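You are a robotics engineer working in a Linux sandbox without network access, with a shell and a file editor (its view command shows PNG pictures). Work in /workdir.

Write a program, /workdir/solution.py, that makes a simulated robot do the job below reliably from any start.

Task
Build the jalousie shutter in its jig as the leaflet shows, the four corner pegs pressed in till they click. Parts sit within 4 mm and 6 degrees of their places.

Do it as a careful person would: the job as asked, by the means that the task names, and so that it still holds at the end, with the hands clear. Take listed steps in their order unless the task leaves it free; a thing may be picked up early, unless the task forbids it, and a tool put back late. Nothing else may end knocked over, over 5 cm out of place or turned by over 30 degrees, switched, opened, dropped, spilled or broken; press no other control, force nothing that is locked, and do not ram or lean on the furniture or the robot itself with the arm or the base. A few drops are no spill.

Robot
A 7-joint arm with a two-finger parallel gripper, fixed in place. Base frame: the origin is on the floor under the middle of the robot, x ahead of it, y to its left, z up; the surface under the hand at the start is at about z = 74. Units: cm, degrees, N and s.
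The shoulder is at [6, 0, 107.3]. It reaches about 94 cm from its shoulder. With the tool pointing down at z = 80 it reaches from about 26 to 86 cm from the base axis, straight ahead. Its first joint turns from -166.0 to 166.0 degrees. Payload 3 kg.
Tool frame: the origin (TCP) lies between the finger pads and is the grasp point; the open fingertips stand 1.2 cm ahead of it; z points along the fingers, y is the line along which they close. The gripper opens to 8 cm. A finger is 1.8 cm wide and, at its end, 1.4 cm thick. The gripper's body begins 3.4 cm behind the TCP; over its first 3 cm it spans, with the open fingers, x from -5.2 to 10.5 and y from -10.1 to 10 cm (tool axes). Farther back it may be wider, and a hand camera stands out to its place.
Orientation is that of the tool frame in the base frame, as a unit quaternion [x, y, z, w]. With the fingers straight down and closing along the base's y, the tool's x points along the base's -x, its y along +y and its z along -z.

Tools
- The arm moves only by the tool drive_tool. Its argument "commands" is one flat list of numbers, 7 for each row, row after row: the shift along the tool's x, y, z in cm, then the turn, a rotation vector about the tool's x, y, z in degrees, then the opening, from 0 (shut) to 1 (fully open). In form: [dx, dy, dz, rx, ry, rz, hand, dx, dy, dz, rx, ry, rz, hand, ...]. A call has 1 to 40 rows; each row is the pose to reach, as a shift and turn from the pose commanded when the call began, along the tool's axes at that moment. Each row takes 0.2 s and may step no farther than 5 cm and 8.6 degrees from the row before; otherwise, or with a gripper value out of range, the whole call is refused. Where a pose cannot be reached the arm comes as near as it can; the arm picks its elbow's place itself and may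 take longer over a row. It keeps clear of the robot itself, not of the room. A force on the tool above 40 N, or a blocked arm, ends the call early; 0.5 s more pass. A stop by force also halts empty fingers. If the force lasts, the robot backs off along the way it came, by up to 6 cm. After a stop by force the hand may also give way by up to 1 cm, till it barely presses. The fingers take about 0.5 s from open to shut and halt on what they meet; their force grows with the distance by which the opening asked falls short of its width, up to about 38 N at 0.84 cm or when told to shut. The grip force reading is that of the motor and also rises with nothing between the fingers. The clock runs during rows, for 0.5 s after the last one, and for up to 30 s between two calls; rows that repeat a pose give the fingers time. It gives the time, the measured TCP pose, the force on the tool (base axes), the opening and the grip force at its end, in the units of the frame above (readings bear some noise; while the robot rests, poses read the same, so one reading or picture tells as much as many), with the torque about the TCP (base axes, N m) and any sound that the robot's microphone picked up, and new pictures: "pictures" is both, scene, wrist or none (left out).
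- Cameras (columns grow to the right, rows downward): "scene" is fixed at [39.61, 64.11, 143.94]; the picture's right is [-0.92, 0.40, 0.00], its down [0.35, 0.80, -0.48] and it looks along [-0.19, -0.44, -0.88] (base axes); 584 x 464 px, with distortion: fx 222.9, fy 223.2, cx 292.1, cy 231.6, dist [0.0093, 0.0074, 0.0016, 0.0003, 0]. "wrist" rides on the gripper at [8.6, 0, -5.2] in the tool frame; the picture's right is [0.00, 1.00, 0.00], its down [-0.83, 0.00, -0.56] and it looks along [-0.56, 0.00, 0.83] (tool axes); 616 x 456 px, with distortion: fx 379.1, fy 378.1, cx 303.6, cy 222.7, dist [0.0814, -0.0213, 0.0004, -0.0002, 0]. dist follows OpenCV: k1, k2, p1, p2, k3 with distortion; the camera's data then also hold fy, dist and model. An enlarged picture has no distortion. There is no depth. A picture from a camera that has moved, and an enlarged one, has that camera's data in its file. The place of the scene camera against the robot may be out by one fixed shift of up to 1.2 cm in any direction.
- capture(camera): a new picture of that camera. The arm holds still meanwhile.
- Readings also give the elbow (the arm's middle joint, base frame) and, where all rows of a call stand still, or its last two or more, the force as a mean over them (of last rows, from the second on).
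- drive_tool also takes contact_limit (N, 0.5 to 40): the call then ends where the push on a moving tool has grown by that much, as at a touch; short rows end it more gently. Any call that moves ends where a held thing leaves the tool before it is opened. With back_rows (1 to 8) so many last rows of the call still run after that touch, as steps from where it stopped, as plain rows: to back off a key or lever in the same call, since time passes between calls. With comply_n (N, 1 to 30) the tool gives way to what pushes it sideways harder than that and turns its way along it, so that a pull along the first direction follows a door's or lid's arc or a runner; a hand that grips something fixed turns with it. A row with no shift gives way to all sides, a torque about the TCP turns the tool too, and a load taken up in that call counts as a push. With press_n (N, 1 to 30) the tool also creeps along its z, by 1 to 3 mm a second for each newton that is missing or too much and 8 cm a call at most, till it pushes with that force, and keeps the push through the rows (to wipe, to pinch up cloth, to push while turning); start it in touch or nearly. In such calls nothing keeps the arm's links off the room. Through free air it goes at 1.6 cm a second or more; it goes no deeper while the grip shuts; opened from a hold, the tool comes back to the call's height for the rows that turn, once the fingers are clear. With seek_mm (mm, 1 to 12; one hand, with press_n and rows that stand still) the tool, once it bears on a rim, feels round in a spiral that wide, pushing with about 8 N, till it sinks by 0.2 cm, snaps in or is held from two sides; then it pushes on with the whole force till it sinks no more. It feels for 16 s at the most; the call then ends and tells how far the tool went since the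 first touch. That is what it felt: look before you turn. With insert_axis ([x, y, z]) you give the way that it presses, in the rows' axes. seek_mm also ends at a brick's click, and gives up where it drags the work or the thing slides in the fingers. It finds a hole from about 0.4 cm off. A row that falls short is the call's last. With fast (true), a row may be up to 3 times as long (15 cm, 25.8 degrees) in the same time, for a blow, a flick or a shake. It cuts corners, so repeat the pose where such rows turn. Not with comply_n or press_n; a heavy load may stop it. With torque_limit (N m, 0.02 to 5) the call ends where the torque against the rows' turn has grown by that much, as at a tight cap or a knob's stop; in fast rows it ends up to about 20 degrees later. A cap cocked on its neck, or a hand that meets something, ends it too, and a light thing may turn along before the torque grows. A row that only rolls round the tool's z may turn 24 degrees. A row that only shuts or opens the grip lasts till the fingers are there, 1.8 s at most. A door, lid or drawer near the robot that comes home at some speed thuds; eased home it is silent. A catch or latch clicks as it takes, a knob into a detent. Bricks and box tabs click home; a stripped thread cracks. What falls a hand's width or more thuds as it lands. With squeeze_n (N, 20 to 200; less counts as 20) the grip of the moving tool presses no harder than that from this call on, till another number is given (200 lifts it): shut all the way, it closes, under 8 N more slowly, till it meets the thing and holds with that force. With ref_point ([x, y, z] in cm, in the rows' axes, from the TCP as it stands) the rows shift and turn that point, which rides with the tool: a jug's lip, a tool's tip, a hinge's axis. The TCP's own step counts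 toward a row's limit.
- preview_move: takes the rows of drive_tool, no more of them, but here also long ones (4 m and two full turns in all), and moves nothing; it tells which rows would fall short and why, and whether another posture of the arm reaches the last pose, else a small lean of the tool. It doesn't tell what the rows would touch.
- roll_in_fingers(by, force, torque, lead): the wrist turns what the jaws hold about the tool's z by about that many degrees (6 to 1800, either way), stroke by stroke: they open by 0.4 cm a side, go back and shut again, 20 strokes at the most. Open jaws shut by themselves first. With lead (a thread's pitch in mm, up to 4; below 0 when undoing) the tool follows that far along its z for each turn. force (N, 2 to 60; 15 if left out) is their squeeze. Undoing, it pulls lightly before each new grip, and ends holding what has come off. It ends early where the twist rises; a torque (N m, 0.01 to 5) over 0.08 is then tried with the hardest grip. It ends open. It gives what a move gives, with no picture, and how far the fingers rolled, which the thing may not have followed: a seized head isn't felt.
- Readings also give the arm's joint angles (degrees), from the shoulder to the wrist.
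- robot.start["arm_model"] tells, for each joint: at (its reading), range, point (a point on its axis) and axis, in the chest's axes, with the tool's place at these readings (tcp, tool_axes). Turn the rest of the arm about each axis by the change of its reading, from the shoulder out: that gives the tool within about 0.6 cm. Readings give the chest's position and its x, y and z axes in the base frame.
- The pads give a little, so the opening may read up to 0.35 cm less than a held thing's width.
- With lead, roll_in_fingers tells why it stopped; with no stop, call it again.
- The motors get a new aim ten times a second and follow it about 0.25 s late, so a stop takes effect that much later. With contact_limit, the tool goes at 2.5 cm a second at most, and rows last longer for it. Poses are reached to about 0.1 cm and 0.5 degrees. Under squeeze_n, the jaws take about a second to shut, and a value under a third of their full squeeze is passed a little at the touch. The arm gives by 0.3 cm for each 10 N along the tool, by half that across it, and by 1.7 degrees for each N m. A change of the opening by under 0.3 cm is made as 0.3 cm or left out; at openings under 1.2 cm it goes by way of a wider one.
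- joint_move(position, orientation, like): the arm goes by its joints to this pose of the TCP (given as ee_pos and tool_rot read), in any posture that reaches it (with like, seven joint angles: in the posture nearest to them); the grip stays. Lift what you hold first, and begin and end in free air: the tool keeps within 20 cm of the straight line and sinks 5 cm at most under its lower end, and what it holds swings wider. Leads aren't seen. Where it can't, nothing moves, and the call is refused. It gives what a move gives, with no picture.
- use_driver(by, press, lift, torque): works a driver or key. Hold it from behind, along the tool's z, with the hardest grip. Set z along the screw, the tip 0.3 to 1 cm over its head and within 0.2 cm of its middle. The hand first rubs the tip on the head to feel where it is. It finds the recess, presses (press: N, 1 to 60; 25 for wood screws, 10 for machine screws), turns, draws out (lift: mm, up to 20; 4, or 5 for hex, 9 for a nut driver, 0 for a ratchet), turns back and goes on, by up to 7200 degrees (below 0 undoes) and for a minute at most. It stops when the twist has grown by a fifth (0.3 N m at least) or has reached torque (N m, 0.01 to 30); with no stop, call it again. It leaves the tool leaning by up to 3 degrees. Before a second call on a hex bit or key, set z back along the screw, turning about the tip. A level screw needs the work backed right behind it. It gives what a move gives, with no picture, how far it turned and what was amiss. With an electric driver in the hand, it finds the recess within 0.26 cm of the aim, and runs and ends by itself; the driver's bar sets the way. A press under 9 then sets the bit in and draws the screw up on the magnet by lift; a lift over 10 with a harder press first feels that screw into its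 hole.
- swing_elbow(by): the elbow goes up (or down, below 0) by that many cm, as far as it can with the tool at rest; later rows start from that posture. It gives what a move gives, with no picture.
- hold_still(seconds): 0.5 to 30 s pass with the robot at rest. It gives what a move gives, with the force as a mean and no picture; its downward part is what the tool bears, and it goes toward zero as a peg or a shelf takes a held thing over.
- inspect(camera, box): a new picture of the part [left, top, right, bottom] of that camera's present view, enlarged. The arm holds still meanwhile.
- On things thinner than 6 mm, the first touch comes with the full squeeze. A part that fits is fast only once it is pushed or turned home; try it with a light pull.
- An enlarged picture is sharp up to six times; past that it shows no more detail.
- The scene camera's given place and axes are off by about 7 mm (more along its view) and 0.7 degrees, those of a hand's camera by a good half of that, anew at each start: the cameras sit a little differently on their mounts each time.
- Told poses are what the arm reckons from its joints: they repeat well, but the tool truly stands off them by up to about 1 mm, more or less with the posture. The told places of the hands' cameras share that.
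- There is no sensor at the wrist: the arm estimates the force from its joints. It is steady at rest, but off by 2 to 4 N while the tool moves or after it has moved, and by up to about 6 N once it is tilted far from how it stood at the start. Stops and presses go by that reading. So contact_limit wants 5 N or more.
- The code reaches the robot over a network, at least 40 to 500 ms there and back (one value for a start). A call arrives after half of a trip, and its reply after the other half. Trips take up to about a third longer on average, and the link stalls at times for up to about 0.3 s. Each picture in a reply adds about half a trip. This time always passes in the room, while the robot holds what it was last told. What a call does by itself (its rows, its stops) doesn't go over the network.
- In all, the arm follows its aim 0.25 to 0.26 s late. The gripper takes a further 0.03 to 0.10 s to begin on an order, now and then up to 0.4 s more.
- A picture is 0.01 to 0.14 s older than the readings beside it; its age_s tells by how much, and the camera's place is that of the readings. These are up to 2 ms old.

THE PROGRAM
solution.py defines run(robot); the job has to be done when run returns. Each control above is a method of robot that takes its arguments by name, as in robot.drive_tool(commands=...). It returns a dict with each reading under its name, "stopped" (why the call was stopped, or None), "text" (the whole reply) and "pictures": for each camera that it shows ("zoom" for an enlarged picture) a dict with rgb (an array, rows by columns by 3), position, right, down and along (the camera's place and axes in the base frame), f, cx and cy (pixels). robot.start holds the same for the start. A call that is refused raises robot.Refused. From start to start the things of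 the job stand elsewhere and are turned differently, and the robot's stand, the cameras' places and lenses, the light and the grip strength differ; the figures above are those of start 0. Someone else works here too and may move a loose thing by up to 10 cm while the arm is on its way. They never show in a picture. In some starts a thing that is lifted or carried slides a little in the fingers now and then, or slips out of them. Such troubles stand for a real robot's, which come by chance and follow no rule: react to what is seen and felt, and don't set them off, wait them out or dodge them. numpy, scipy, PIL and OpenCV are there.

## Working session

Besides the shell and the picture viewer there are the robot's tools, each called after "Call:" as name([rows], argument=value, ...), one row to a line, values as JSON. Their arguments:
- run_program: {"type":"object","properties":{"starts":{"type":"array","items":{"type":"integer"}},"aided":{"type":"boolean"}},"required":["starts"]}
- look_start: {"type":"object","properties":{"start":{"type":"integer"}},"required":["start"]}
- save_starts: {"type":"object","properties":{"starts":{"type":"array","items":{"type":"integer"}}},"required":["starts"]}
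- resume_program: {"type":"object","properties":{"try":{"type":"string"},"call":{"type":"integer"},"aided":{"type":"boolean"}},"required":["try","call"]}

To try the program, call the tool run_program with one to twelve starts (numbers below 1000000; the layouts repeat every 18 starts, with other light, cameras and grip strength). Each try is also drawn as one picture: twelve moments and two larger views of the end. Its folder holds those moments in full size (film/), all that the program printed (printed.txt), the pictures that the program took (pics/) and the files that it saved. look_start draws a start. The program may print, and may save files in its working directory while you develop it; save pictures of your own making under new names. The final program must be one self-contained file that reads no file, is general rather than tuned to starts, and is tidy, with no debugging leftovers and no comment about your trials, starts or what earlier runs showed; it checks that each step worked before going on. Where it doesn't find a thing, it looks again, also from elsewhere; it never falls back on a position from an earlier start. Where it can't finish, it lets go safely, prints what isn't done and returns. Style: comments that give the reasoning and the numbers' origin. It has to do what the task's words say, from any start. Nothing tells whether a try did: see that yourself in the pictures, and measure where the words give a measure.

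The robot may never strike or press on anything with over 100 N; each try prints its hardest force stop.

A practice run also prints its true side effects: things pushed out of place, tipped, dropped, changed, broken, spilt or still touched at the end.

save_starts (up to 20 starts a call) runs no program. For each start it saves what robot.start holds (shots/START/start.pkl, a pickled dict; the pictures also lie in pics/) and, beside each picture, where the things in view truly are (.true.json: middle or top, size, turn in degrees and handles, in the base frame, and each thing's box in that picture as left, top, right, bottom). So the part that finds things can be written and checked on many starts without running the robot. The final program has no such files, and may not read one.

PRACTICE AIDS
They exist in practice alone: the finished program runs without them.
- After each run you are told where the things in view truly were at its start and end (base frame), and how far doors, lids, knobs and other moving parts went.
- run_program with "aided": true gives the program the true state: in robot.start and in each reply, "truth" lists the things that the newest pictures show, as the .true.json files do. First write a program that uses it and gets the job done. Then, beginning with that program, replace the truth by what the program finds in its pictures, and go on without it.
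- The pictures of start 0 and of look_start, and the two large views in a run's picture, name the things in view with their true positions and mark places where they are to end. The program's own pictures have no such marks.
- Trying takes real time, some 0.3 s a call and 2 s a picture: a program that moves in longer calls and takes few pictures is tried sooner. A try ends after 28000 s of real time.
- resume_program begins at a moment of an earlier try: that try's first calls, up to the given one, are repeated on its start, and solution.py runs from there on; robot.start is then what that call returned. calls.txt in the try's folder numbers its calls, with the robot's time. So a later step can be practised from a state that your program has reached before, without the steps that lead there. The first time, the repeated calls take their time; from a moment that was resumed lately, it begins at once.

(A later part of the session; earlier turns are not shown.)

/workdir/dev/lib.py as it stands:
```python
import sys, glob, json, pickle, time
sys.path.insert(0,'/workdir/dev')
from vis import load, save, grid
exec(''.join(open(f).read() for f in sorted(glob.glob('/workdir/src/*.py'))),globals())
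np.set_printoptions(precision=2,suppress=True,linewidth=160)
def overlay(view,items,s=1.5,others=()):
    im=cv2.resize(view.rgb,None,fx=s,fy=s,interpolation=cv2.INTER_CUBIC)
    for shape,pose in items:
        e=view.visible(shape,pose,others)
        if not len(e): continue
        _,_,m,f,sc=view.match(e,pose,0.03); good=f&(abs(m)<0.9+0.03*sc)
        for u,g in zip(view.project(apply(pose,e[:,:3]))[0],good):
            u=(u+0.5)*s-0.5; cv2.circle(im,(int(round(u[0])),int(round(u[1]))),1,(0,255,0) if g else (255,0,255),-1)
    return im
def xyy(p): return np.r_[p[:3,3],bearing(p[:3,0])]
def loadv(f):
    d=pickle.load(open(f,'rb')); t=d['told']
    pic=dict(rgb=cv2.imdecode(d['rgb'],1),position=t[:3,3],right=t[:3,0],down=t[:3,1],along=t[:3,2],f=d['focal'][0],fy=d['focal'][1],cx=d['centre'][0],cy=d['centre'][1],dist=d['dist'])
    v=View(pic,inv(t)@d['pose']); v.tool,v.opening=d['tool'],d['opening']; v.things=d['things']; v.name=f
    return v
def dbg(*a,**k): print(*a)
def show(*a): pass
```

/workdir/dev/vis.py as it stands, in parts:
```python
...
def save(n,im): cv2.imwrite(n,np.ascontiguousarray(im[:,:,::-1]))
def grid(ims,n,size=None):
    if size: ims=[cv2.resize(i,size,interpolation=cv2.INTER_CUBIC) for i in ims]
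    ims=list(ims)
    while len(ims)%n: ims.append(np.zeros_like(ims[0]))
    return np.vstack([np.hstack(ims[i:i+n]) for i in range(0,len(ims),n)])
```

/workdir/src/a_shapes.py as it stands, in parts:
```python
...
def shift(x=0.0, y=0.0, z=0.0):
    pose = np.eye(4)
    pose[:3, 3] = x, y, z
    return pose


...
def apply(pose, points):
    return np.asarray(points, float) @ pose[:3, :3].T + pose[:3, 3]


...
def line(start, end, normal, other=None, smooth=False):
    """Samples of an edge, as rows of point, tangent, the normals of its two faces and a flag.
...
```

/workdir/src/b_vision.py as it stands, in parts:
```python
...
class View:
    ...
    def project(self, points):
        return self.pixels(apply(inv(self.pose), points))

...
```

View /workdir/v/a.png

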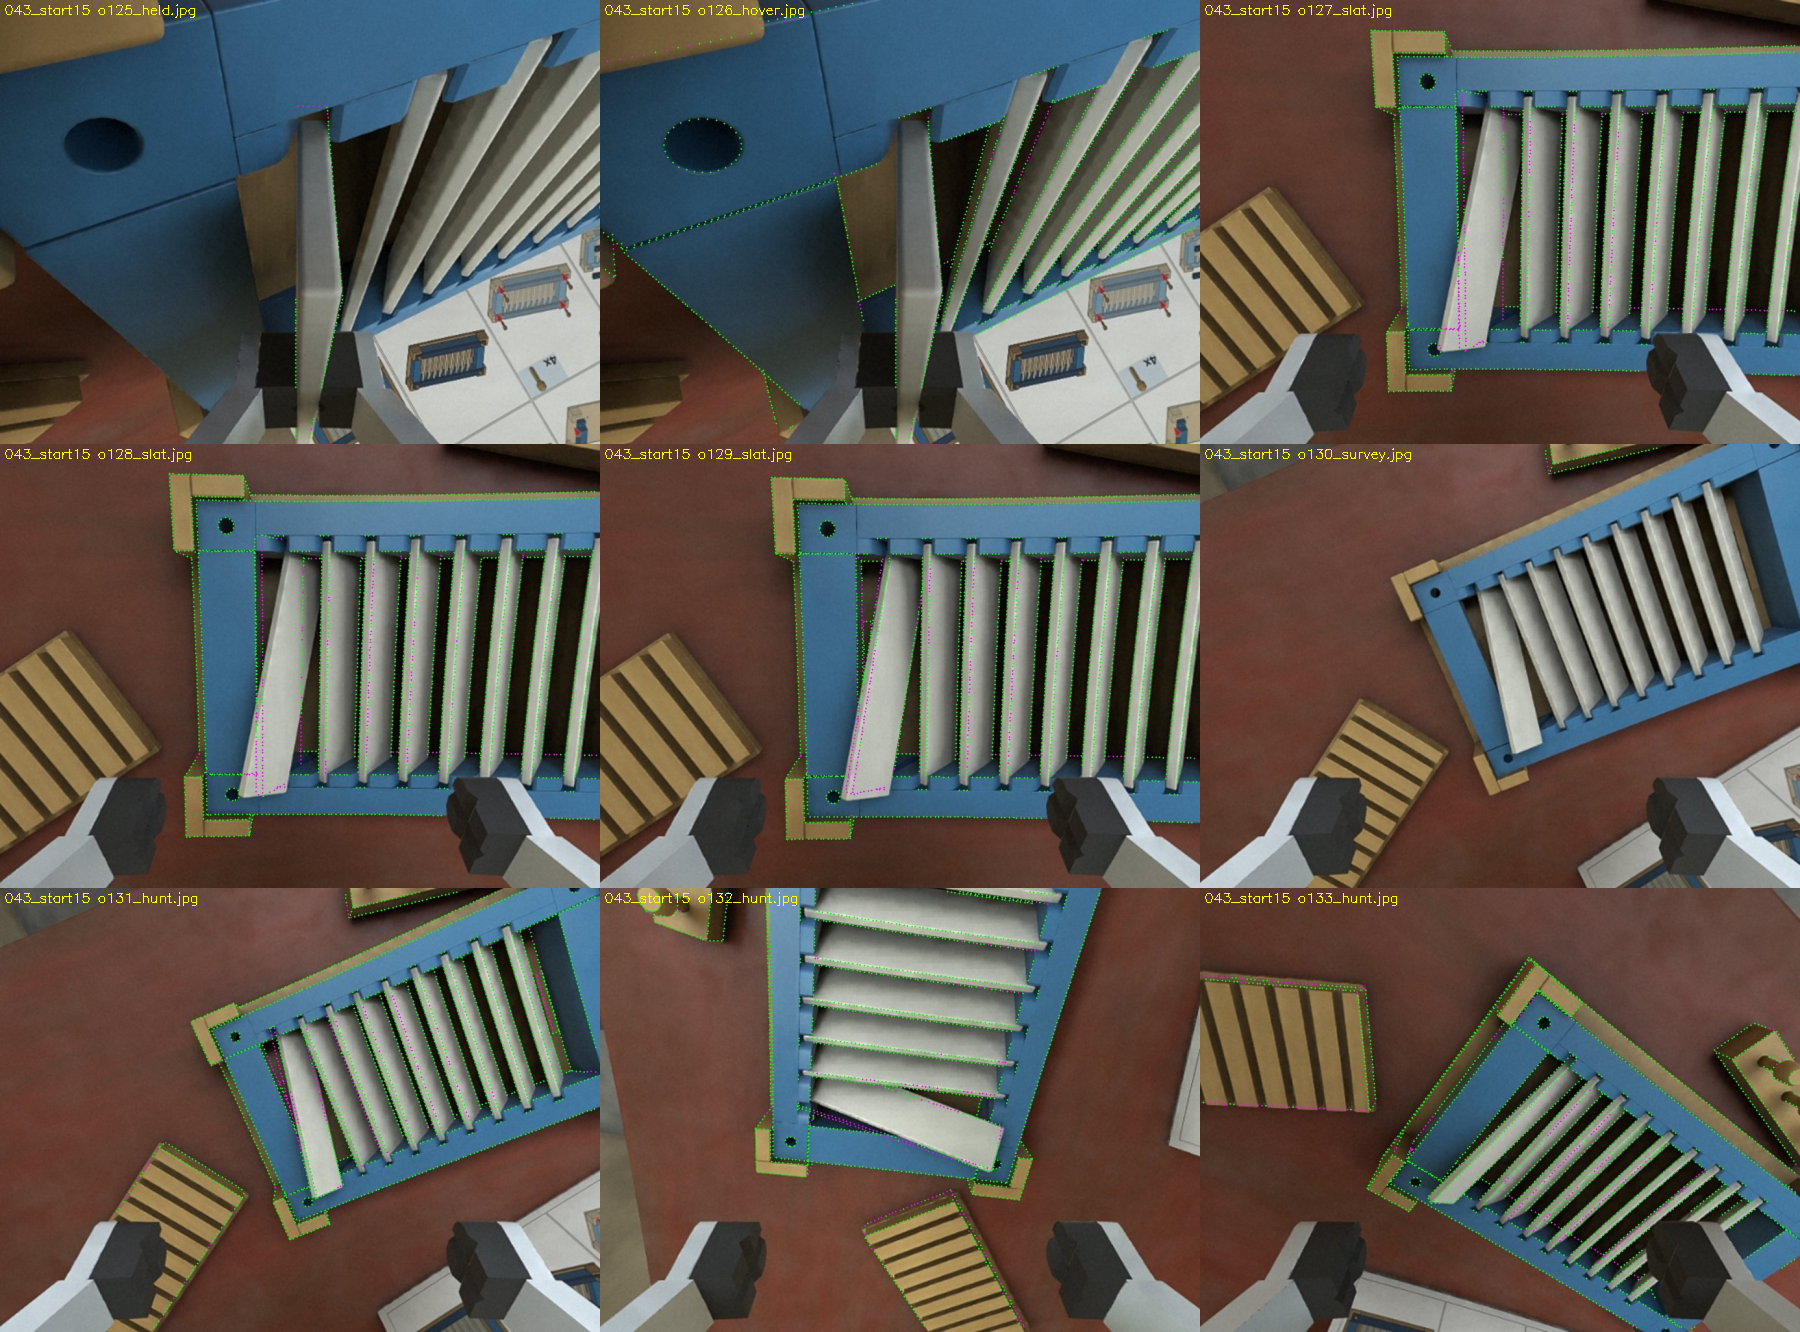

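```bash
cd /workdir/dev; cat > topcorner.py <<'E'
from lib import *
import vis
ims=[]
for a in sys.argv[1:]:
    r,k=a.split('@'); f=glob.glob(f'/workdir/runs/{r}/o{int(k):03d}_held.pkl')[0]; v=loadv(f)
    slat=v.things[0][1]; e=max((-7.9,7.9),key=lambda x:(inv(v.tool)@slat@shift(x))[0,3]); s=3
    raw=cv2.resize(v.rgb,None,fx=s,fy=s,interpolation=cv2.INTER_CUBIC)
    for z in (-1.87,1.87):
        for y in (-.3,.3):
            p=(v.project(apply(slat,[(e*7.87/7.9,y*k,z) for k in (1.1,1.9)]))[0]+.5)*s-.5
            cv2.line(raw,tuple(p[0].astype(int)),tuple(p[1].astype(int)),(255,0,0),1)
    c=v.project(apply(slat,[(e,0,0)]))[0][0]; x,y=int(c[0]),int(np.clip(c[1]+10,100,356))
    im=raw[(y-100)*s:(y+100)*s,(x-45)*s:(x+45)*s].copy(); cv2.putText(im,a,(4,14),0,0.5,(255,255,0),1); ims.append(im)
vis.save('/workdir/v/a.png',vis.grid(ims,6))
E
python3 topcorner.py 043_start15@123 045_start103@115 045_start103@120 045_start103@132 045_start103@148 045_start109@114 045_start109@117 045_start109@129 045_start106@117 045_start102@117 045_start114@117 045_start104@117
```

```text
(no output)
```

View /workdir/v/a.png

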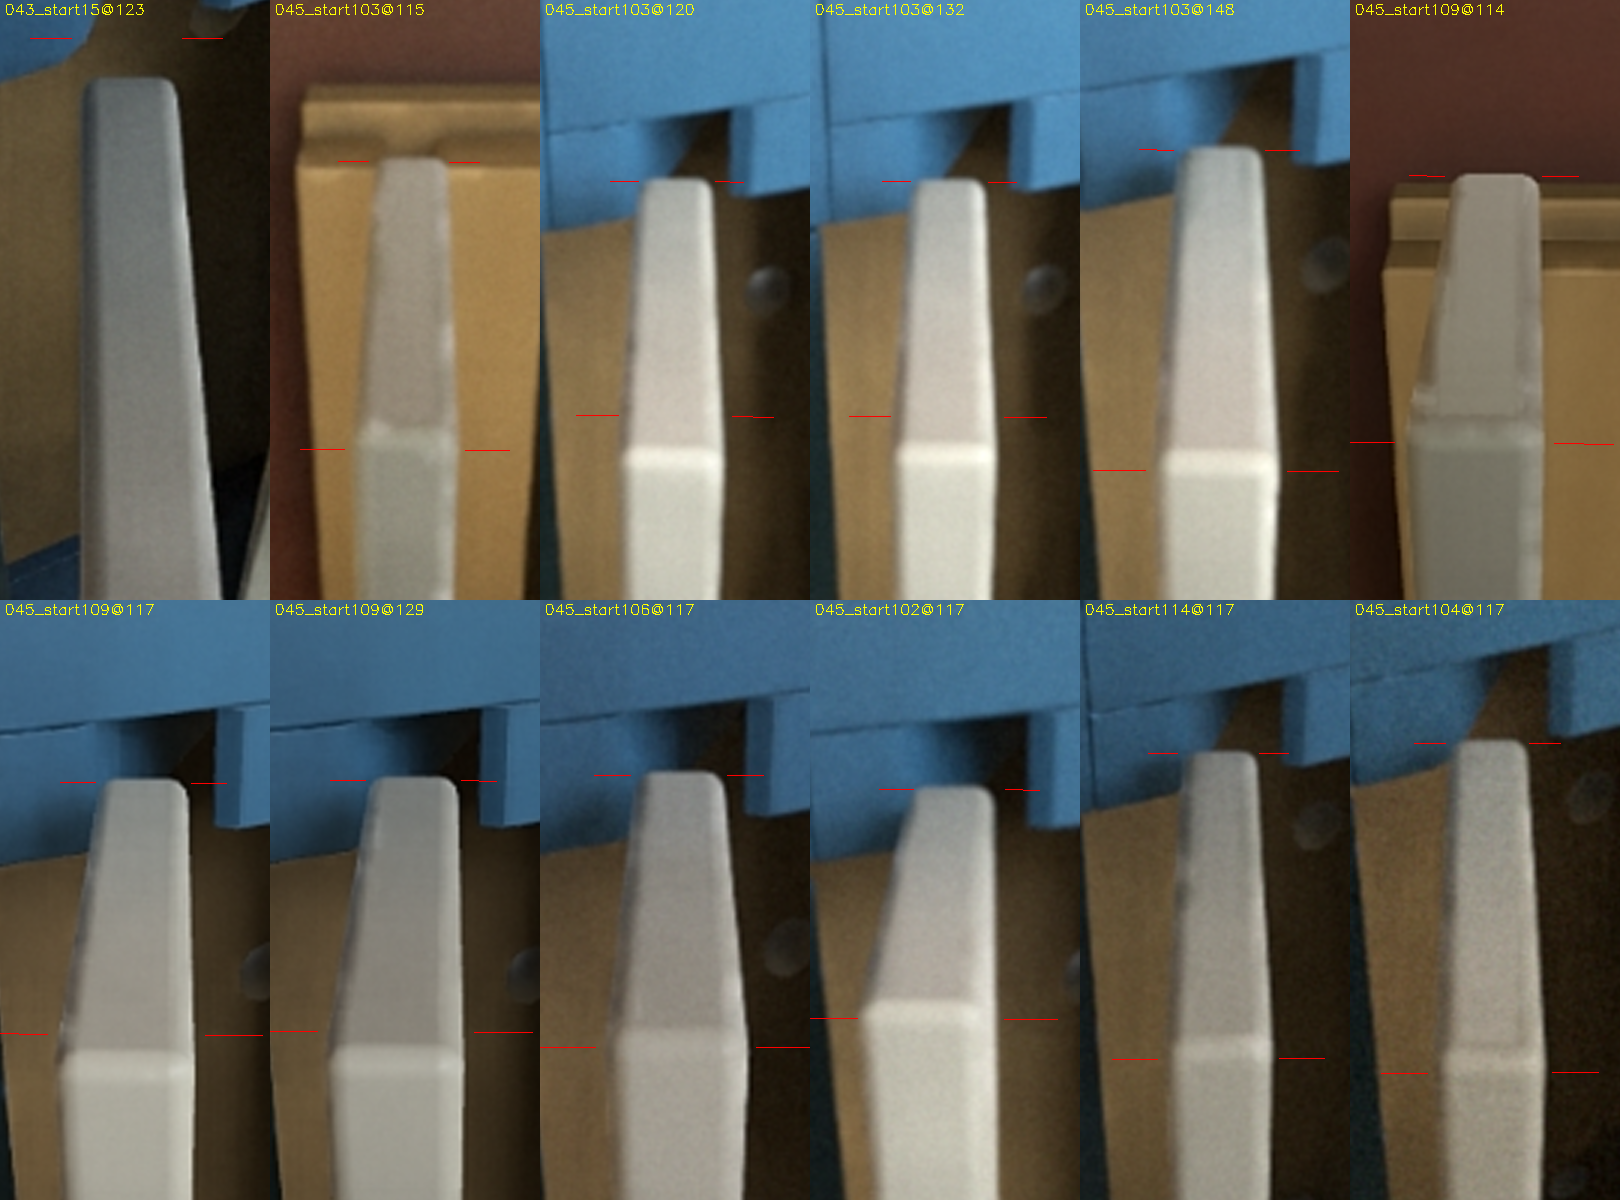

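```bash
cd /workdir && cat src/a_shapes.py src/b_vision.py
```

```text
"""Builds the jalousie shutter: rails, stiles, slats, cover strips, corner pegs.

Everything is found by laying wire models of the parts over the hand camera's pictures. The jig
leaves about 1 mm of play, so the camera's mount is calibrated on the jig first, and before each
placing the held part and the jig are measured in one and the same picture.

Units are cm, degrees and N. Poses are 4 x 4 matrices. The jig's frame has its origin in the middle
of the plate's top, x along the long side to the robot's right and y away from the robot. A part's
frame has its origin in the part's middle, x along it and z up.
"""
import contextlib
import itertools

import cv2
import numpy as np
from numpy.linalg import inv, norm
from scipy.spatial import ConvexHull
from scipy.spatial.transform import Rotation


# ---------------------------------------------------------------------------------------------
# Poses
# ---------------------------------------------------------------------------------------------

def shift(x=0.0, y=0.0, z=0.0):
    pose = np.eye(4)
    pose[:3, 3] = x, y, z
    return pose


def turn(x=0.0, y=0.0, z=0.0):
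    pose = np.eye(4)
    pose[:3, :3] = Rotation.from_rotvec([x, y, z], degrees=True).as_matrix()
    return pose


def from_six(six):
    """The pose for a shift and a rotation vector, or the poses for rows of them."""
    six = np.array(six, float)
    poses = np.tile(np.eye(4), (*six.shape[:-1], 1, 1))
    poses[..., :3, 3] = six[..., :3]
    poses[..., :3, :3] = Rotation.from_rotvec(six[..., 3:], degrees=True).as_matrix()
    return poses


def offset(origin, pose):
    """Shift and rotation vector that lead from origin to pose, along origin's axes."""
    step = inv(origin) @ pose
    return np.r_[step[:3, 3], Rotation.from_matrix(step[:3, :3]).as_rotvec(degrees=True)]


def apply(pose, points):
    return np.asarray(points, float) @ pose[:3, :3].T + pose[:3, 3]


def apply_each(poses, points):
    return points @ poses[:, :3, :3].transpose(0, 2, 1) + poses[:, None, :3, 3]


def bearing(vector):
    return np.degrees(np.arctan2(vector[1], vector[0]))


def wrap(angle, low=-180.0):
    return (angle - low) % 360 + low


def raised(pose, by):
    return shift(z=by) @ pose


def at_height(pose, z):
    return raised(pose, z - pose[2, 3])


def span(half, step):
    count = int(round(half / step))
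    return np.arange(-count, count + 1) * step


def grid(*ranges):
    return np.array(list(itertools.product(*ranges)), float)


def box_distance(points, boxes):
    """Distance of each point from the nearest of the boxes [[low, high], ...]; below 0 inside."""
    beyond = np.maximum(boxes[:, 0] - points[:, None], points[:, None] - boxes[:, 1])
    return (norm(np.maximum(beyond, 0), axis=2) + np.minimum(beyond.max(2), 0)).min(1)


def behind(points, eye, boxes, margin):
    """Which points the boxes, grown by margin, hide from the eye."""
    ray = (eye - points)[:, None] + 1e-9
    near = (boxes[:, 0] - margin - points[:, None]) / ray
    far = (boxes[:, 1] + margin - points[:, None]) / ray
    enter, leave = np.minimum(near, far).max(2), np.maximum(near, far).min(2)
    return ((leave > np.maximum(enter, 0)) & (enter < 1)).any(1)


# ---------------------------------------------------------------------------------------------
# The kit. Its measures were taken from close pictures of the parts.
# ---------------------------------------------------------------------------------------------

PLATE = 1.0                      # thickness of the jig's plate
FRAME = 3.8                      # height of rails and stiles; their half laps are half of it
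POST = 4.2                       # the corner posts stand 0.4 over the frame and hold the strips too
HOLE_X, HOLE_Y = 15.3, 8.6       # peg holes, which are also the middle lines of rails and stiles
HOLE_RADIUS = 0.45
SLOT_LEAN = 40.0                 # the leaflet shows the slats leaning to the right, to +x
SLOTS = -10.8 + 2.7 * np.arange(9)       # x of each slot's middle line at the height SLOT_LEVEL
SLOT_LEVEL = 2.05                        # there a seated slat has its middle
SHANK, SHANK_WIDTH = 4.4, 0.8            # of a peg
RACK_PITCH, PEG_PITCH = 2.4, 4.0
SAMPLE = 0.1                     # spacing of the points on a wire model's edges
X, Y, Z = np.eye(3)


def box(x, y, z):
    return np.sort(np.array([x, y, z], float).T, axis=0)


def centred(size):
    return np.array([-np.array(size) / 2, np.array(size) / 2])


def line(start, end, normal, other=None, smooth=False):
    """Samples of an edge, as rows of point, tangent, the normals of its two faces and a flag.

    A smooth edge is a facet's border on a round thing: it only shows as the outline.
    """
    start, end = np.array(start, float), np.array(end, float)
    length = norm(end - start)
    count = max(1, round(length / SAMPLE))
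    points = start + (np.arange(count)[:, None] + 0.5) / count * (end - start)
    rest = np.r_[(end - start) / length, normal, normal if other is None else other, smooth]
    return np.hstack([points, np.tile(rest, (count, 1))])


def box_edges(boxes, rounding=0.0):
    """The convex edges of the solid that the boxes make up; rounded ones seem to lie a bit inward."""
    rows = []
    for (low, high), axis, a, b in itertools.product(boxes, range(3), (-1, 1), (-1, 1)):
        along, first, second = np.roll(np.eye(3), -axis, axis=0)
        first, second = a * first, b * second
        middle, half = (low + high) / 2, (high - low) / 2
        corner = middle + (first + second) * half
        edge = line(corner - along * half, corner + along * half, first, second)
        for side in (first - second, second - first):
            edge = edge[box_distance(edge[:, :3] + 0.01 * side, boxes) > 0]
        edge[:, :3] -= rounding * (first + second)
        rows.append(edge)
    return np.vstack(rows)


def ring(centre, radius, face, flank=None, smooth=False):
    """A level circle between two faces whose normals are given as (outward, upward)."""
    rows = []
    for angle in np.linspace(0, 2 * np.pi, round(2 * np.pi * radius / SAMPLE), endpoint=False):
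        out = np.cos(angle) * X + np.sin(angle) * Y
        normals = [n[0] * out + n[1] * Z for n in (face, flank or face)]
        rows.append(np.r_[centre + radius * out, np.cross(Z, out), *normals, smooth])
    return np.array(rows)


def cylinder(radius, low, high, count=36):
    rows = []
    for angle in np.arange(count) * 2 * np.pi / count:
        before, out, after = (np.cos(a) * X + np.sin(a) * Y
                              for a in angle + np.array([-1, 0, 1]) * np.pi / count)
        rows.append(line(radius * out + low * Z, radius * out + high * Z, before, after, True))
    return np.vstack(rows)


def holes(x, low, high):
    return np.vstack([ring(np.array([end * x, 0, z]), HOLE_RADIUS, (0, up))
                      for end in (-1, 1) for z, up in ((low, -1), (high, 1))])


class Shape:
    """A wire model: edge samples, boxes for what it hides or blocks, points that show its colour."""

    def __init__(self, name, colour, boxes, edges, core):
        self.name, self.colour = name, colour
        self.boxes, self.edges, self.core = np.array(boxes), edges, np.array(core, float)
        self.corners = np.vstack([grid(*solid.T) for solid in self.boxes])
        self.size = np.ptp(self.corners, axis=0)


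def along_x(half, y=(0.0,), z=0.0):
    return [(x, across, z) for x in np.linspace(-half, half, 9) for across in y]


def rail_shape():
    boxes = np.array([box((-10, 10), (-1.7, 1.7), (-1.9, 0)), box((-7.15, 7.15), (-1.7, 1.7), (0, 1.9))])
    edges = np.vstack([box_edges(boxes), holes(HOLE_Y, -1.9, 0)])
    return Shape('rail', 'blue', boxes, edges, along_x(7.0, (-1.0, 1.0), -0.5))


def stile_shape(side):
    """A stile whose slots open to side * y and lean to +x; side 0 leaves the slots out."""
    boxes = np.array([box((-17, 17), (-1.4, 1.4), (0, 1.9)), box((-13.57, 13.57), (-1.4, 1.4), (-1.9, 0))])
    edges = np.vstack([box_edges(boxes), holes(HOLE_X, 0, 1.9)])
    if side:
        # A slot is 0.9 deep. Its mouth runs from 0.75 to 2.0 past the slot's middle, and the
        # overhanging lip stands at 0.88, 0.1 under the top.
        mouth = ((edges[:, None, 0] - SLOTS > 0.7) & (edges[:, None, 0] - SLOTS < 2.05)).any(1)
        edges = edges[~(mouth & (side * edges[:, 1] > 1.3) & (edges[:, 2] > 1.8))]
        lips = [line((x + 0.88, side * 0.6, 1.8), (x + 0.88, side * 1.3, 1.8), Z) for x in SLOTS]
        backs = [line((x + 0.95, side * 0.5, 1.9), (x + 1.65, side * 0.5, 1.9), Z) for x in SLOTS]
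        edges = np.vstack([edges, *lips, *backs])
    return Shape('stile', 'blue', boxes, edges, along_x(14.0, (-0.6, 0.6), 1.2))


def strip_shape():
    boxes = np.array([centred((34, 2.8, 1.0))])
    edges = np.vstack([box_edges(boxes), holes(HOLE_X, -0.5, 0.5)])
    return Shape('cover strip', 'blue', boxes, edges, along_x(14.0, (-0.6, 0.6)))


def slat_shape():
    boxes = np.array([centred((15.8, 0.6, 3.8))])
    edges = box_edges(boxes, 0.012)
    edges[abs(edges[:, 3]) < 0.5, 12] = 1        # rounded by 1 mm, the short edges are only crisp as outlines
    return Shape('slat', 'white', boxes, edges, along_x(7.0, z=1.2))


def peg_shape():
    # The shank is 0.8 by 4.4, the head 1.6 by 1.4, chamfered to 1.2 at its top.
    boxes = [box((-x, x), (-y, y), (1.5, 2.9)) for x, y in ((0.8, 0.3), (0.6, 0.6), (0.3, 0.8))]
    boxes.append(box((-0.3, 0.3), (-0.3, 0.3), (-2.9, 1.5)))
    edges = np.vstack([cylinder(0.8, 1.55, 2.55), cylinder(0.4, -2.5, 1.5),
                       ring(2.9 * Z, 0.6, (0, 1), (0.83, 0.55)),
                       ring(2.6 * Z, 0.8, (0.83, 0.55), (1, 0), True),
                       ring(1.5 * Z, 0.8, (1, 0), (0, -1)),
                       ring(-2.9 * Z, 0.23, (0.92, -0.39), (0, -1))])
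    return Shape('peg', 'wood', boxes, edges, [(0, 0, z) for z in (-2, -1, 0, 1, 1.7, 2.1, 2.5)])


def jig_shape():
    boxes = [box((-18.4, 18.4), (-11.4, 11.4), (-PLATE, 0))]
    for end in (-1, 1):
        boxes.append(box((end * 12.9, end * 13.5), (-3, 3), (0, 0.3)))
        for side in (-1, 1):
            boxes.append(box((end * 17.1, end * 18.3), (side * 7.1, side * 11.3), (0, POST)))
            boxes.append(box((end * 14.1, end * 17.1), (side * 10.1, side * 11.3), (0, POST)))
    boxes = np.array(boxes)
    return Shape('jig', 'wood', boxes, box_edges(boxes, 0.025), along_x(16.0, (-9.0, 0.0, 9.0)))


RAIL, STRIP, SLAT, PEG, JIG = rail_shape(), strip_shape(), slat_shape(), peg_shape(), jig_shape()
STILE, SLOTTED = stile_shape(0), {side: stile_shape(side) for side in (-1, 1)}
KIT = {RAIL: 2, STILE: 2, SLAT: 9, STRIP: 2, PEG: 4}
# The holders, with their origins on the table. Slats stand on the rack's floor, 0.8 up, between
# teeth; pegs stand 0.4 up in their block.
RACK_BOXES = np.array([box((-5.0, 5.0), (-11.1, 11.1), (0, 1.85))])
BLOCK_BOXES = np.array([box((-7.7, 7.7), (-1.7, 1.7), (0, 2.6))])
RACK_SEATS = [shift(0, RACK_PITCH * (i - 4), 0.8 + 1.9) for i in range(9)]
BLOCK_SEATS = [shift(PEG_PITCH * (i - 1.5), 0, 0.4 + 2.9) for i in range(4)]


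class Thing:
    def __init__(self, shape, pose):
        self.shape, self.pose = shape, pose

    @property
    def corners(self):
        return apply(self.pose, self.shape.corners)

    def distance(self, points):
        return box_distance(apply(inv(self.pose), points), self.shape.boxes)

    def roll(self):
        """The quarter turns about its length, in degrees, by which it lies off its feet."""
        return max((0, 90, 180, 270), key=lambda roll: (self.pose @ turn(x=roll))[2, 2])

    def section(self):
        """Its width and height as it lies."""
        return self.shape.size[[2, 1]] if self.roll() % 180 else self.shape.size[1:]


def holder_shape(part, seats):
    """A holder with parts in these seats. The rack shows by its slats, the block by itself too."""
    name, boxes = ('rack', RACK_BOXES) if part is SLAT else ('block', BLOCK_BOXES)
    if not seats:
        return Shape(name, 'wood', boxes, box_edges(boxes), [])
    edges = np.vstack([part.edges + np.r_[seat[:3, 3], np.zeros(10)] for seat in seats])
    solids = np.vstack([boxes] + [part.boxes + seat[:3, 3] for seat in seats])
    if part is SLAT:
        edges, core = edges[edges[:, 2] > 3.0], np.vstack([apply(s, part.core[::2]) for s in seats])
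    else:
        edges, core = np.vstack([edges[edges[:, 2] > 2.7], box_edges(boxes)]), along_x(6.8, (-0.8, 0.8), 2)
    return Shape(name, part.colour, solids, edges, core)


# ---------------------------------------------------------------------------------------------
# Vision
# ---------------------------------------------------------------------------------------------

def finger_boxes(opening):
    """Pads and the flared backs of both fingers, in the tool's frame."""
    inner = opening / 2
    return np.array([box((-0.9, 0.9), (side * (inner + a), side * (inner + b)), z)
                     for side in (-1, 1)
                     for a, b, z in ((0, 1.4, (-0.5, 1.0)), (0.7, 2.0, (-1.6, -0.5)), (1.3, 2.6, (-3.4, -1.6)))])


class View:
    """A picture with its camera's pose; tool and opening tell where the fingers were."""

    BINS = 8

    def __init__(self, picture, mount=None):
        self.rgb = np.asarray(picture['rgb'], np.uint8)
        self.told = shift(*picture['position'])
        axes = np.column_stack([picture['right'], picture['down'], picture['along']])
        self.told[:3, :3] = Rotation.from_matrix(axes).as_matrix()
        self.pose = self.told if mount is None else self.told @ mount
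        self.focal = np.array([picture['f'], picture.get('fy', picture['f'])], float)
        self.centre = np.array([picture['cx'], picture['cy']], float)
        self.dist = np.array(picture.get('dist', np.zeros(5)), float)
        self.tool, self.opening = None, 0.0
        self.smooth = cv2.GaussianBlur(self.rgb.astype(np.float32), (0, 0), 0.7)
        # The table's hue is 10 to 18 degrees, the wood's 34 to 41, the paint's 205 to 222.
        hue, saturation, value = cv2.split(cv2.cvtColor(self.smooth / 255, cv2.COLOR_RGB2HSV))
        self.colours = {'blue': (hue > 180) & (hue < 260) & (saturation > 0.12),
                        'wood': (hue > 25) & (hue < 55) & (saturation > 0.3),
                        'white': (saturation < np.where((hue > 25) & (hue < 70), 0.47, 0.3)) & (value > 0.1)}
        self.distances, self.threshold = self.edge_maps()

    def edge_maps(self, explained=()):
        """For each of 8 edge directions, every pixel's distance from the nearest such edge.

        The edges of the things given as explained are left out.
        """
        image = cv2.GaussianBlur(self.smooth, (0, 0), 0.6)
        dx, dy = cv2.Sobel(image, cv2.CV_32F, 1, 0), cv2.Sobel(image, cv2.CV_32F, 0, 1)
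        channel = (dx * dx + dy * dy).argmax(2)[..., None]
        dx, dy = (np.take_along_axis(d, channel, 2)[..., 0] for d in (dx, dy))
        grain = float(np.median(np.hypot(dx, dy)))
        low = max(10.0, 2.5 * grain)
< truncated lines 342-450 >
...  """For each eye (in the shape's frame), which edge samples face it. Faces seen edge-on don't count."""
    first, second = (eyes @ edges[:, k:k + 3].T - (edges[:, :3] * edges[:, k:k + 3]).sum(1) for k in (6, 9))
    grazing = 0.04 * norm(eyes, axis=1)[:, None]
    return np.where(edges[:, 12] > 0, first * second < 0, np.maximum(first, second) > grazing)


def thinned(edges, count):
    """About count samples. Those across the shape are kept best: few of them fix it lengthwise."""
    lengthwise = abs(edges[:, 3]) > 0.99
    return np.vstack([group[np.unique(np.linspace(0, len(group) - 1, min(len(group), count // 2)).astype(int))]
                      for group in (edges[lengthwise], edges[~lengthwise])])


def normal_equations(view, edges, pose, slack):
    """Robust least squares terms for a step of the shape's pose (first six) and the camera's."""
    points, gradient, misses, found, scale = view.match(edges, pose, slack)
    own = gradient @ (inv(view.pose) @ pose)[:3, :3]
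    jacobian = np.hstack([own, np.radians(np.cross(edges[:, :3], own)),
                          -gradient, -np.radians(np.cross(points, gradient))])
    # An edge is good to half a pixel and the model to 0.2 mm. Neighbouring samples err alike,
    # so each counts as a tenth of a measurement.
    noise = np.hypot(0.5, 0.02 * scale)
    weights = 0.1 * found / noise ** 2 / (1 + (misses / (noise + 0.4 * slack * scale)) ** 2) ** 2
    return jacobian.T @ (weights[:, None] * jacobian), jacobian.T @ (weights * misses)


def refine(views, shape, pose, spread, others=(), slacks=(0.3, 0.2, 0.1, 0.05, 0.02, 0.0), prior=None):
    """Fits the pose to the pictures' edges; spread tells how far it may be off prior, per axis."""
    prior = pose if prior is None else prior
    stiffness = 1 / np.maximum(spread, 1e-4) ** 2
    for slack in slacks:
        matrix, vector = np.diag(stiffness), stiffness * offset(pose, prior)
        for view in views:
            edges = view.visible(shape, pose, others)
            if len(edges):
                terms = normal_equations(view, edges, pose, slack)
                matrix, vector = matrix + terms[0][:6, :6], vector + terms[1][:6]
        pose = pose @ from_six(np.linalg.solve(matrix, vector))
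    return pose


def confirmed(view, shape, pose, others, tolerance=0.03):
    """The edge samples that should show, and which of them the view has within a pixel and tolerance cm."""
    edges = view.visible(shape, pose, others)
    if len(edges) < 15:
        return edges, np.zeros(len(edges), bool)
    _, _, misses, found, scale = view.match(edges, pose, 0.03)
    return edges, found & (abs(misses) < 0.9 + tolerance * scale)


def sharpness(view, shape, pose, others=(), tolerance=0.03):
    """The share of the shape's edges that the view confirms."""
    edges, good = confirmed(view, shape, pose, others, tolerance)
    # Edges along and across count apart, or a long part would pass anywhere along its line.
    lengthwise = abs(edges[:, 3]) > 0.99
    shares = [good[group].mean() for group in (lengthwise, ~lengthwise) if group.sum() >= 4]
    return float(np.prod(shares) ** (1 / len(shares))) if shares else 0.0


def quality(view, shape, pose, others=()):
    """How well the view bears out the shape at this pose, 0 to 1, by its edges and its colour."""
    core = apply(pose, shape.core)
    right, inside = view.coloured(core, shape.colour)
    plain = inside & ~view.hidden(core, others)
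    colour = (right[plain].sum() + 1) / (plain.sum() + 1)
    return sharpness(view, shape, pose, others) * min(1.0, colour / 0.8)


def in_sight(view, thing, others):
    """Whether the view has four fifths of the thing's place in plain sight."""
    core = apply(thing.pose, thing.shape.core)
    return (view.project(core)[1] & ~view.hidden(core, others)).mean() > 0.8


def overlaps(thing, others):
    core = apply(thing.pose, thing.shape.core)
    return any(other.distance(core).min() < 0 or other.distance(thing.corners).min() < -0.4 for other in others)


def best_nearby(view, shape, pose, ranges, slack, others=(), pivot=None):
    """Tries the pose shifted and turned over a grid; ranges holds the values for each of six axes.

    They are the pose's own axes, or those of pivot.
    """
    edges = view.visible(shape, pose, others)
    if len(edges) < 10:
        return pose
    pivot = pose if pivot is None else pivot
    steps = grid(*ranges)
    poses = pivot @ from_six(steps) @ (inv(pivot) @ pose)
    # Of equal fits the one nearest to the given pose wins.
    strain = norm(steps / (abs(steps).max(0) + 1e-9), axis=1)
    return poses[(view.agreement(thinned(edges, 200), poses, slack) - 0.02 * strain).argmax()]


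def level_spread(pose, flat=0.5, height=0.05, yaw=2.0):
    """Spread for a thing that rests on a level surface, along its own axes."""
    upright = abs(pose[2, :3]) > 0.7
    return np.r_[np.where(upright, height, flat), np.where(upright, yaw, 0.03)]


def search(view, shape, rest, centre, radius, step=0.4, turns=180, others=(), count=6):
    """Finds the shape within radius of centre, at any yaw; rest gives its height and attitude.

    Gives [(quality, pose)], the best first. Places are sifted by colour, then ranked by their
    edges, and the best few are fitted properly.
    """
    line_steps = span(radius, step)
    spots = np.stack(np.meshgrid(line_steps, line_steps, [0.0]), -1).reshape(-1, 3)
    spots = spots[norm(spots, axis=1) <= radius] + (centre[0], centre[1], 0)
    spots = spots[view.project(spots + rest[:3, 3])[1]]
    core = shape.core[np.random.default_rng(0).permutation(len(shape.core))]
    # A step of yaw moves the shape's ends by about one step of the grid.
    yaw_step = min(12.0, np.degrees(1.3 * step / (shape.size.max() / 2)))
    poses = []
    for yaw in np.arange(0, turns, yaw_step):
        pose, left, wrong = turn(z=yaw) @ rest, spots, np.zeros(len(spots))
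        for seen, point in enumerate(apply(pose, core)):
            right, inside = view.coloured(left + point, shape.colour)
            wrong = wrong + (inside & ~right) + 0.3 * ~inside
            keep = wrong <= 1.0 + 0.2 * seen
            left, wrong = left[keep], wrong[keep]
        batch = np.tile(pose, (len(left), 1, 1))
        batch[:, :3, 3] += left
        poses.append(batch)
    poses = np.concatenate(poses)
    if not len(poses):
        return []
    upward = shape.edges[~behind(shape.edges[:, :3], 60 * rest[2, :3], shape.boxes, -0.06)]
    for samples, keep in ((50, 4000), (260, 600)):
        poses = poses[np.argsort(-view.agreement(thinned(upward, samples), poses, 0.45 * step))[:keep]]
    found = []
    while len(poses) and len(found) < count:
        pose = refine([view], shape, poses[0], level_spread(poses[0], 1.0, 0.15, 4.0), others,
                      np.array([1.0, 0.8, 0.5, 0.25, 0.1, 0.0]) * step)
        found.append((quality(view, shape, pose, others), pose))
        apart = norm(poses[:, :3, 3] - poses[0, :3, 3], axis=1) > 3 * step
        poses = poses[apart | (np.einsum('nij,ij->n', poses[:, :3, :3], poses[0, :3, :3]) < 2.97)]
    return sorted(found, key=lambda item: -item[0])


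def likely_poses(views, shape, near, others, random):
    """Random poses near a point of the table that put the shape on its colour in all the views."""
    def coloured(points):
        seen = [view.coloured(points, shape.colour) for view in views]
        return np.all([right | ~inside for right, inside in seen], 0) & (sum(inside for _, inside in seen) > 1)

    spots = near + random.uniform((-16, -16, 0.2), (16, 16, 9), (400000, 3))
    spots = spots[coloured(spots)]
    for other in others:
        spots = spots[other.distance(spots) > 0.2]
    if not len(spots):
        return np.zeros((0, 4, 4))
    count, length = 600000, shape.size.max()
    spots = spots[random.integers(len(spots), size=count)]
    # Nothing here is over 6 cm tall, which limits how steeply a long part can lean on it.
    yaws, slopes = random.uniform(-np.pi, np.pi, count), random.triangular(-1, 0, 1, count) * min(1.2, 13 / length)
    axes = np.c_[np.cos(yaws) * np.cos(slopes), np.sin(yaws) * np.cos(slopes), -np.sin(slopes)]
    left = np.flatnonzero(spots[:, 2] - abs(axes[:, 2]) * length / 2 > near[2])
    wrong = np.zeros(len(left))
    for share in (0.4, -0.4, 0.2, -0.2, 0.3, -0.3, 0.1, -0.1):
        wrong += ~coloured(spots[left] + share * length * axes[left])
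        left, wrong = left[wrong < 3], wrong[wrong < 3]
    left = np.resize(left[np.argsort(wrong, kind='stable')[:12000]], 24000 * bool(len(left)))
    rolls = np.pi / 2 * random.integers(4, size=len(left)) + random.laplace(0, 0.25, len(left))
    turns = Rotation.from_euler('ZYX', np.c_[yaws[left], slopes[left], rolls]).as_rotvec(degrees=True)
    return from_six(np.c_[spots[left], turns]) @ lengthwise_frame(shape).T


def lengthwise_frame(shape):
    """A turn of the shape's frame that brings x along the shape; only a peg is longest along z."""
    return turn(y=-90) if shape is PEG else np.eye(4)


def hunt(views, shape, near, others):
    """Finds a shape that may lie anyhow near a point of the table. Gives its quality and pose.

    Random poses climb by random steps toward the edges that the other things don't explain.
    """
    random = np.random.default_rng(0)
    for view in views:
        view.distances = view.edge_maps(others)[0]

    def score(poses, samples, slack):
        sunk = np.maximum(near[2] - apply_each(poses, shape.corners)[..., 2].min(1), 0)
        return sum(view.agreement(thinned(shape.edges, samples), poses, slack) for view in views) - 0.5 * sunk

    poses = likely_poses(views, shape, near, others, random)
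    if not len(poses):
        return 0.0, None
    poses = poses[np.argsort(-score(poses, 110, 0.35))]
    frame, swing = lengthwise_frame(shape), np.degrees(2 / shape.size.max())
    for keep, size in ((400, 1.0), (300, 0.8), (200, 0.7), (150, 0.5), (100, 0.4), (80, 0.3), (60, 0.2), (40, 0.1)):
        steps = size * random.normal(size=(keep, 30, 6)) * (1.5, 0.5, 0.5, 15, 0.5 * swing, 0.5 * swing)
        steps *= random.random(steps.shape) < 0.6
        steps[:, 0], steps[:, 1:4] = 0, [(0, 0, 0, roll, 0, 0) for roll in (90, 180, 270)]
        moves = frame @ from_six(steps.reshape(-1, 6)) @ frame.T
        tried = np.resize(poses, (keep, 1, 4, 4)) @ moves.reshape(keep, 30, 4, 4)
        scores = score(tried.reshape(-1, 4, 4), 170, 0.3 * size).reshape(keep, 30)
        poses = tried[np.arange(keep), scores.argmax(1)][np.argsort(-scores.max(1))]
    found = []
    while len(poses) and len(found) < 12:
        for roll in (0, 90, 180, 270) if len(found) < 8 else (0,):
            pose = refine(views, shape, poses[0] @ frame @ turn(x=roll) @ frame.T, [1, 1, 1, 8, 8, 8], others)
            if not overlaps(Thing(shape, pose), others):
                found.append((np.mean([quality(view, shape, pose, others) for view in views]), pose))
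        poses = poses[norm(poses[:, :3, 3] - poses[0, :3, 3], axis=1) > 0.6]
    return max(found, key=lambda item: item[0], default=(0.0, None))


def register(view, fixed, others=(), slacks=(0.2, 0.1, 0.05, 0.02, 0.0), doubt=1.0):
    """Moves the view's camera till the fixed things lie where it shows them.

    The arm's own reckoning is off by up to 1 mm and 0.2 degrees, which changes with its posture.
    Gives the transform from true poses to the ones that the arm has to be told there.
    """
    reckoned = view.pose
    stiffness = 1 / (doubt * np.array([0.1, 0.1, 0.1, 0.2, 0.2, 0.2])) ** 2
    samples = [view.visible(thing.shape, thing.pose, [other for other in (*fixed, *others) if other is not thing])
               for thing in fixed]
    for slack in slacks:
        matrix, vector = np.diag(stiffness), stiffness * offset(view.pose, reckoned)
        for thing, edges in zip(fixed, samples):
            if len(edges):
                terms = normal_equations(view, edges, thing.pose, slack)
                matrix, vector = matrix + terms[0][6:, 6:], vector + terms[1][6:]
        view.pose = view.pose @ from_six(np.linalg.solve(matrix, vector))
    view.tool = view.pose @ inv(reckoned) @ view.tool
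    return reckoned @ inv(view.pose)


def calibrate(views, pose):
    """Fits the hand camera's mount and the jig's pose to views of the jig from all sides.

    The unknowns are the jig's step (the table is level), the mount (off by about 4 mm and 0.4
    degrees, as given) and the arm's own small error in each view.
    """
    stiffness = 1 / np.r_[1, 1, 1, 0.1, 0.1, 2, [0.4] * 6, np.tile(np.repeat([0.05, 0.1], 3), len(views))] ** 2
    state, blocks = np.zeros(len(stiffness)), np.eye(len(stiffness)).reshape(-1, 6, len(stiffness))
    # With the hand turned round the mount's error counts twice, so each view is first laid on by itself.
    ranges = span(2.7, 0.3), span(2.7, 0.3), span(1.5, 0.5), [0], [0], span(1, 1)
    for view, own in zip(views, blocks[2:]):
        seen = best_nearby(view, JIG, pose, ranges, 0.15)
        state += offset(view.told, pose @ inv(seen) @ view.told) @ own
    for slack in (0.3, 0.3, 0.2, 0.1, 0.05, 0.0, 0.0):
        matrix, vector, jig = np.diag(stiffness), -stiffness * state, pose @ from_six(state[:6])
        for view, own in zip(views, blocks[2:]):
            picked = np.vstack([blocks[0], blocks[1] + own])
            view.pose = view.told @ from_six(picked[6:] @ state)
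            edges = view.visible(JIG, jig, ())
            if len(edges):
                terms = normal_equations(view, edges, jig, slack)
                matrix, vector = matrix + picked.T @ terms[0] @ picked, vector + picked.T @ terms[1]
        state += np.linalg.solve(matrix, vector)
    dbg('calib', state[:12], abs(state[12:]).reshape(-1, 6).max(0), [round(quality(v, JIG, jig), 2) for v in views])  #DBG
    return from_six(state[6:12]), pose @ from_six(state[:6])


def slotted(stile, views):
    """The stile with its slots put in, turned so that they lean to its +x; None if it's unclear.

    The row of mouths lies off the stile's middle. Of the four spots 12.2 from the middle, at
    either end and on either side, only one has a mouth; the others are plain.
    """
    spots = list(itertools.product((1, -1), (1, -1)))
    roughness = np.zeros(4)
    for view in views:
        patches = [view.project(apply(stile.pose, [[(end * x, side * y, 1.9) for x in np.arange(11.2, 13.1, 0.1)]
                                                   for y in (0.8, 0.95, 1.1)])) for end, side in spots]
        if all(inside.all() for _, inside in patches):
            for k, (uv, _) in enumerate(patches):
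                shades = cv2.remap(view.smooth, uv.astype(np.float32), None, cv2.INTER_LINEAR).mean((0, 2))
                roughness[k] += shades.std() / shades.mean()
    dbg('rough', roughness * 100)  #DBG
    if roughness.max() <= 1.8 * np.sort(roughness)[-2]:
        return None
    end, side = spots[roughness.argmax()]
    return Thing(SLOTTED[end * side], stile.pose @ turn(z=90 - 90 * end))
```

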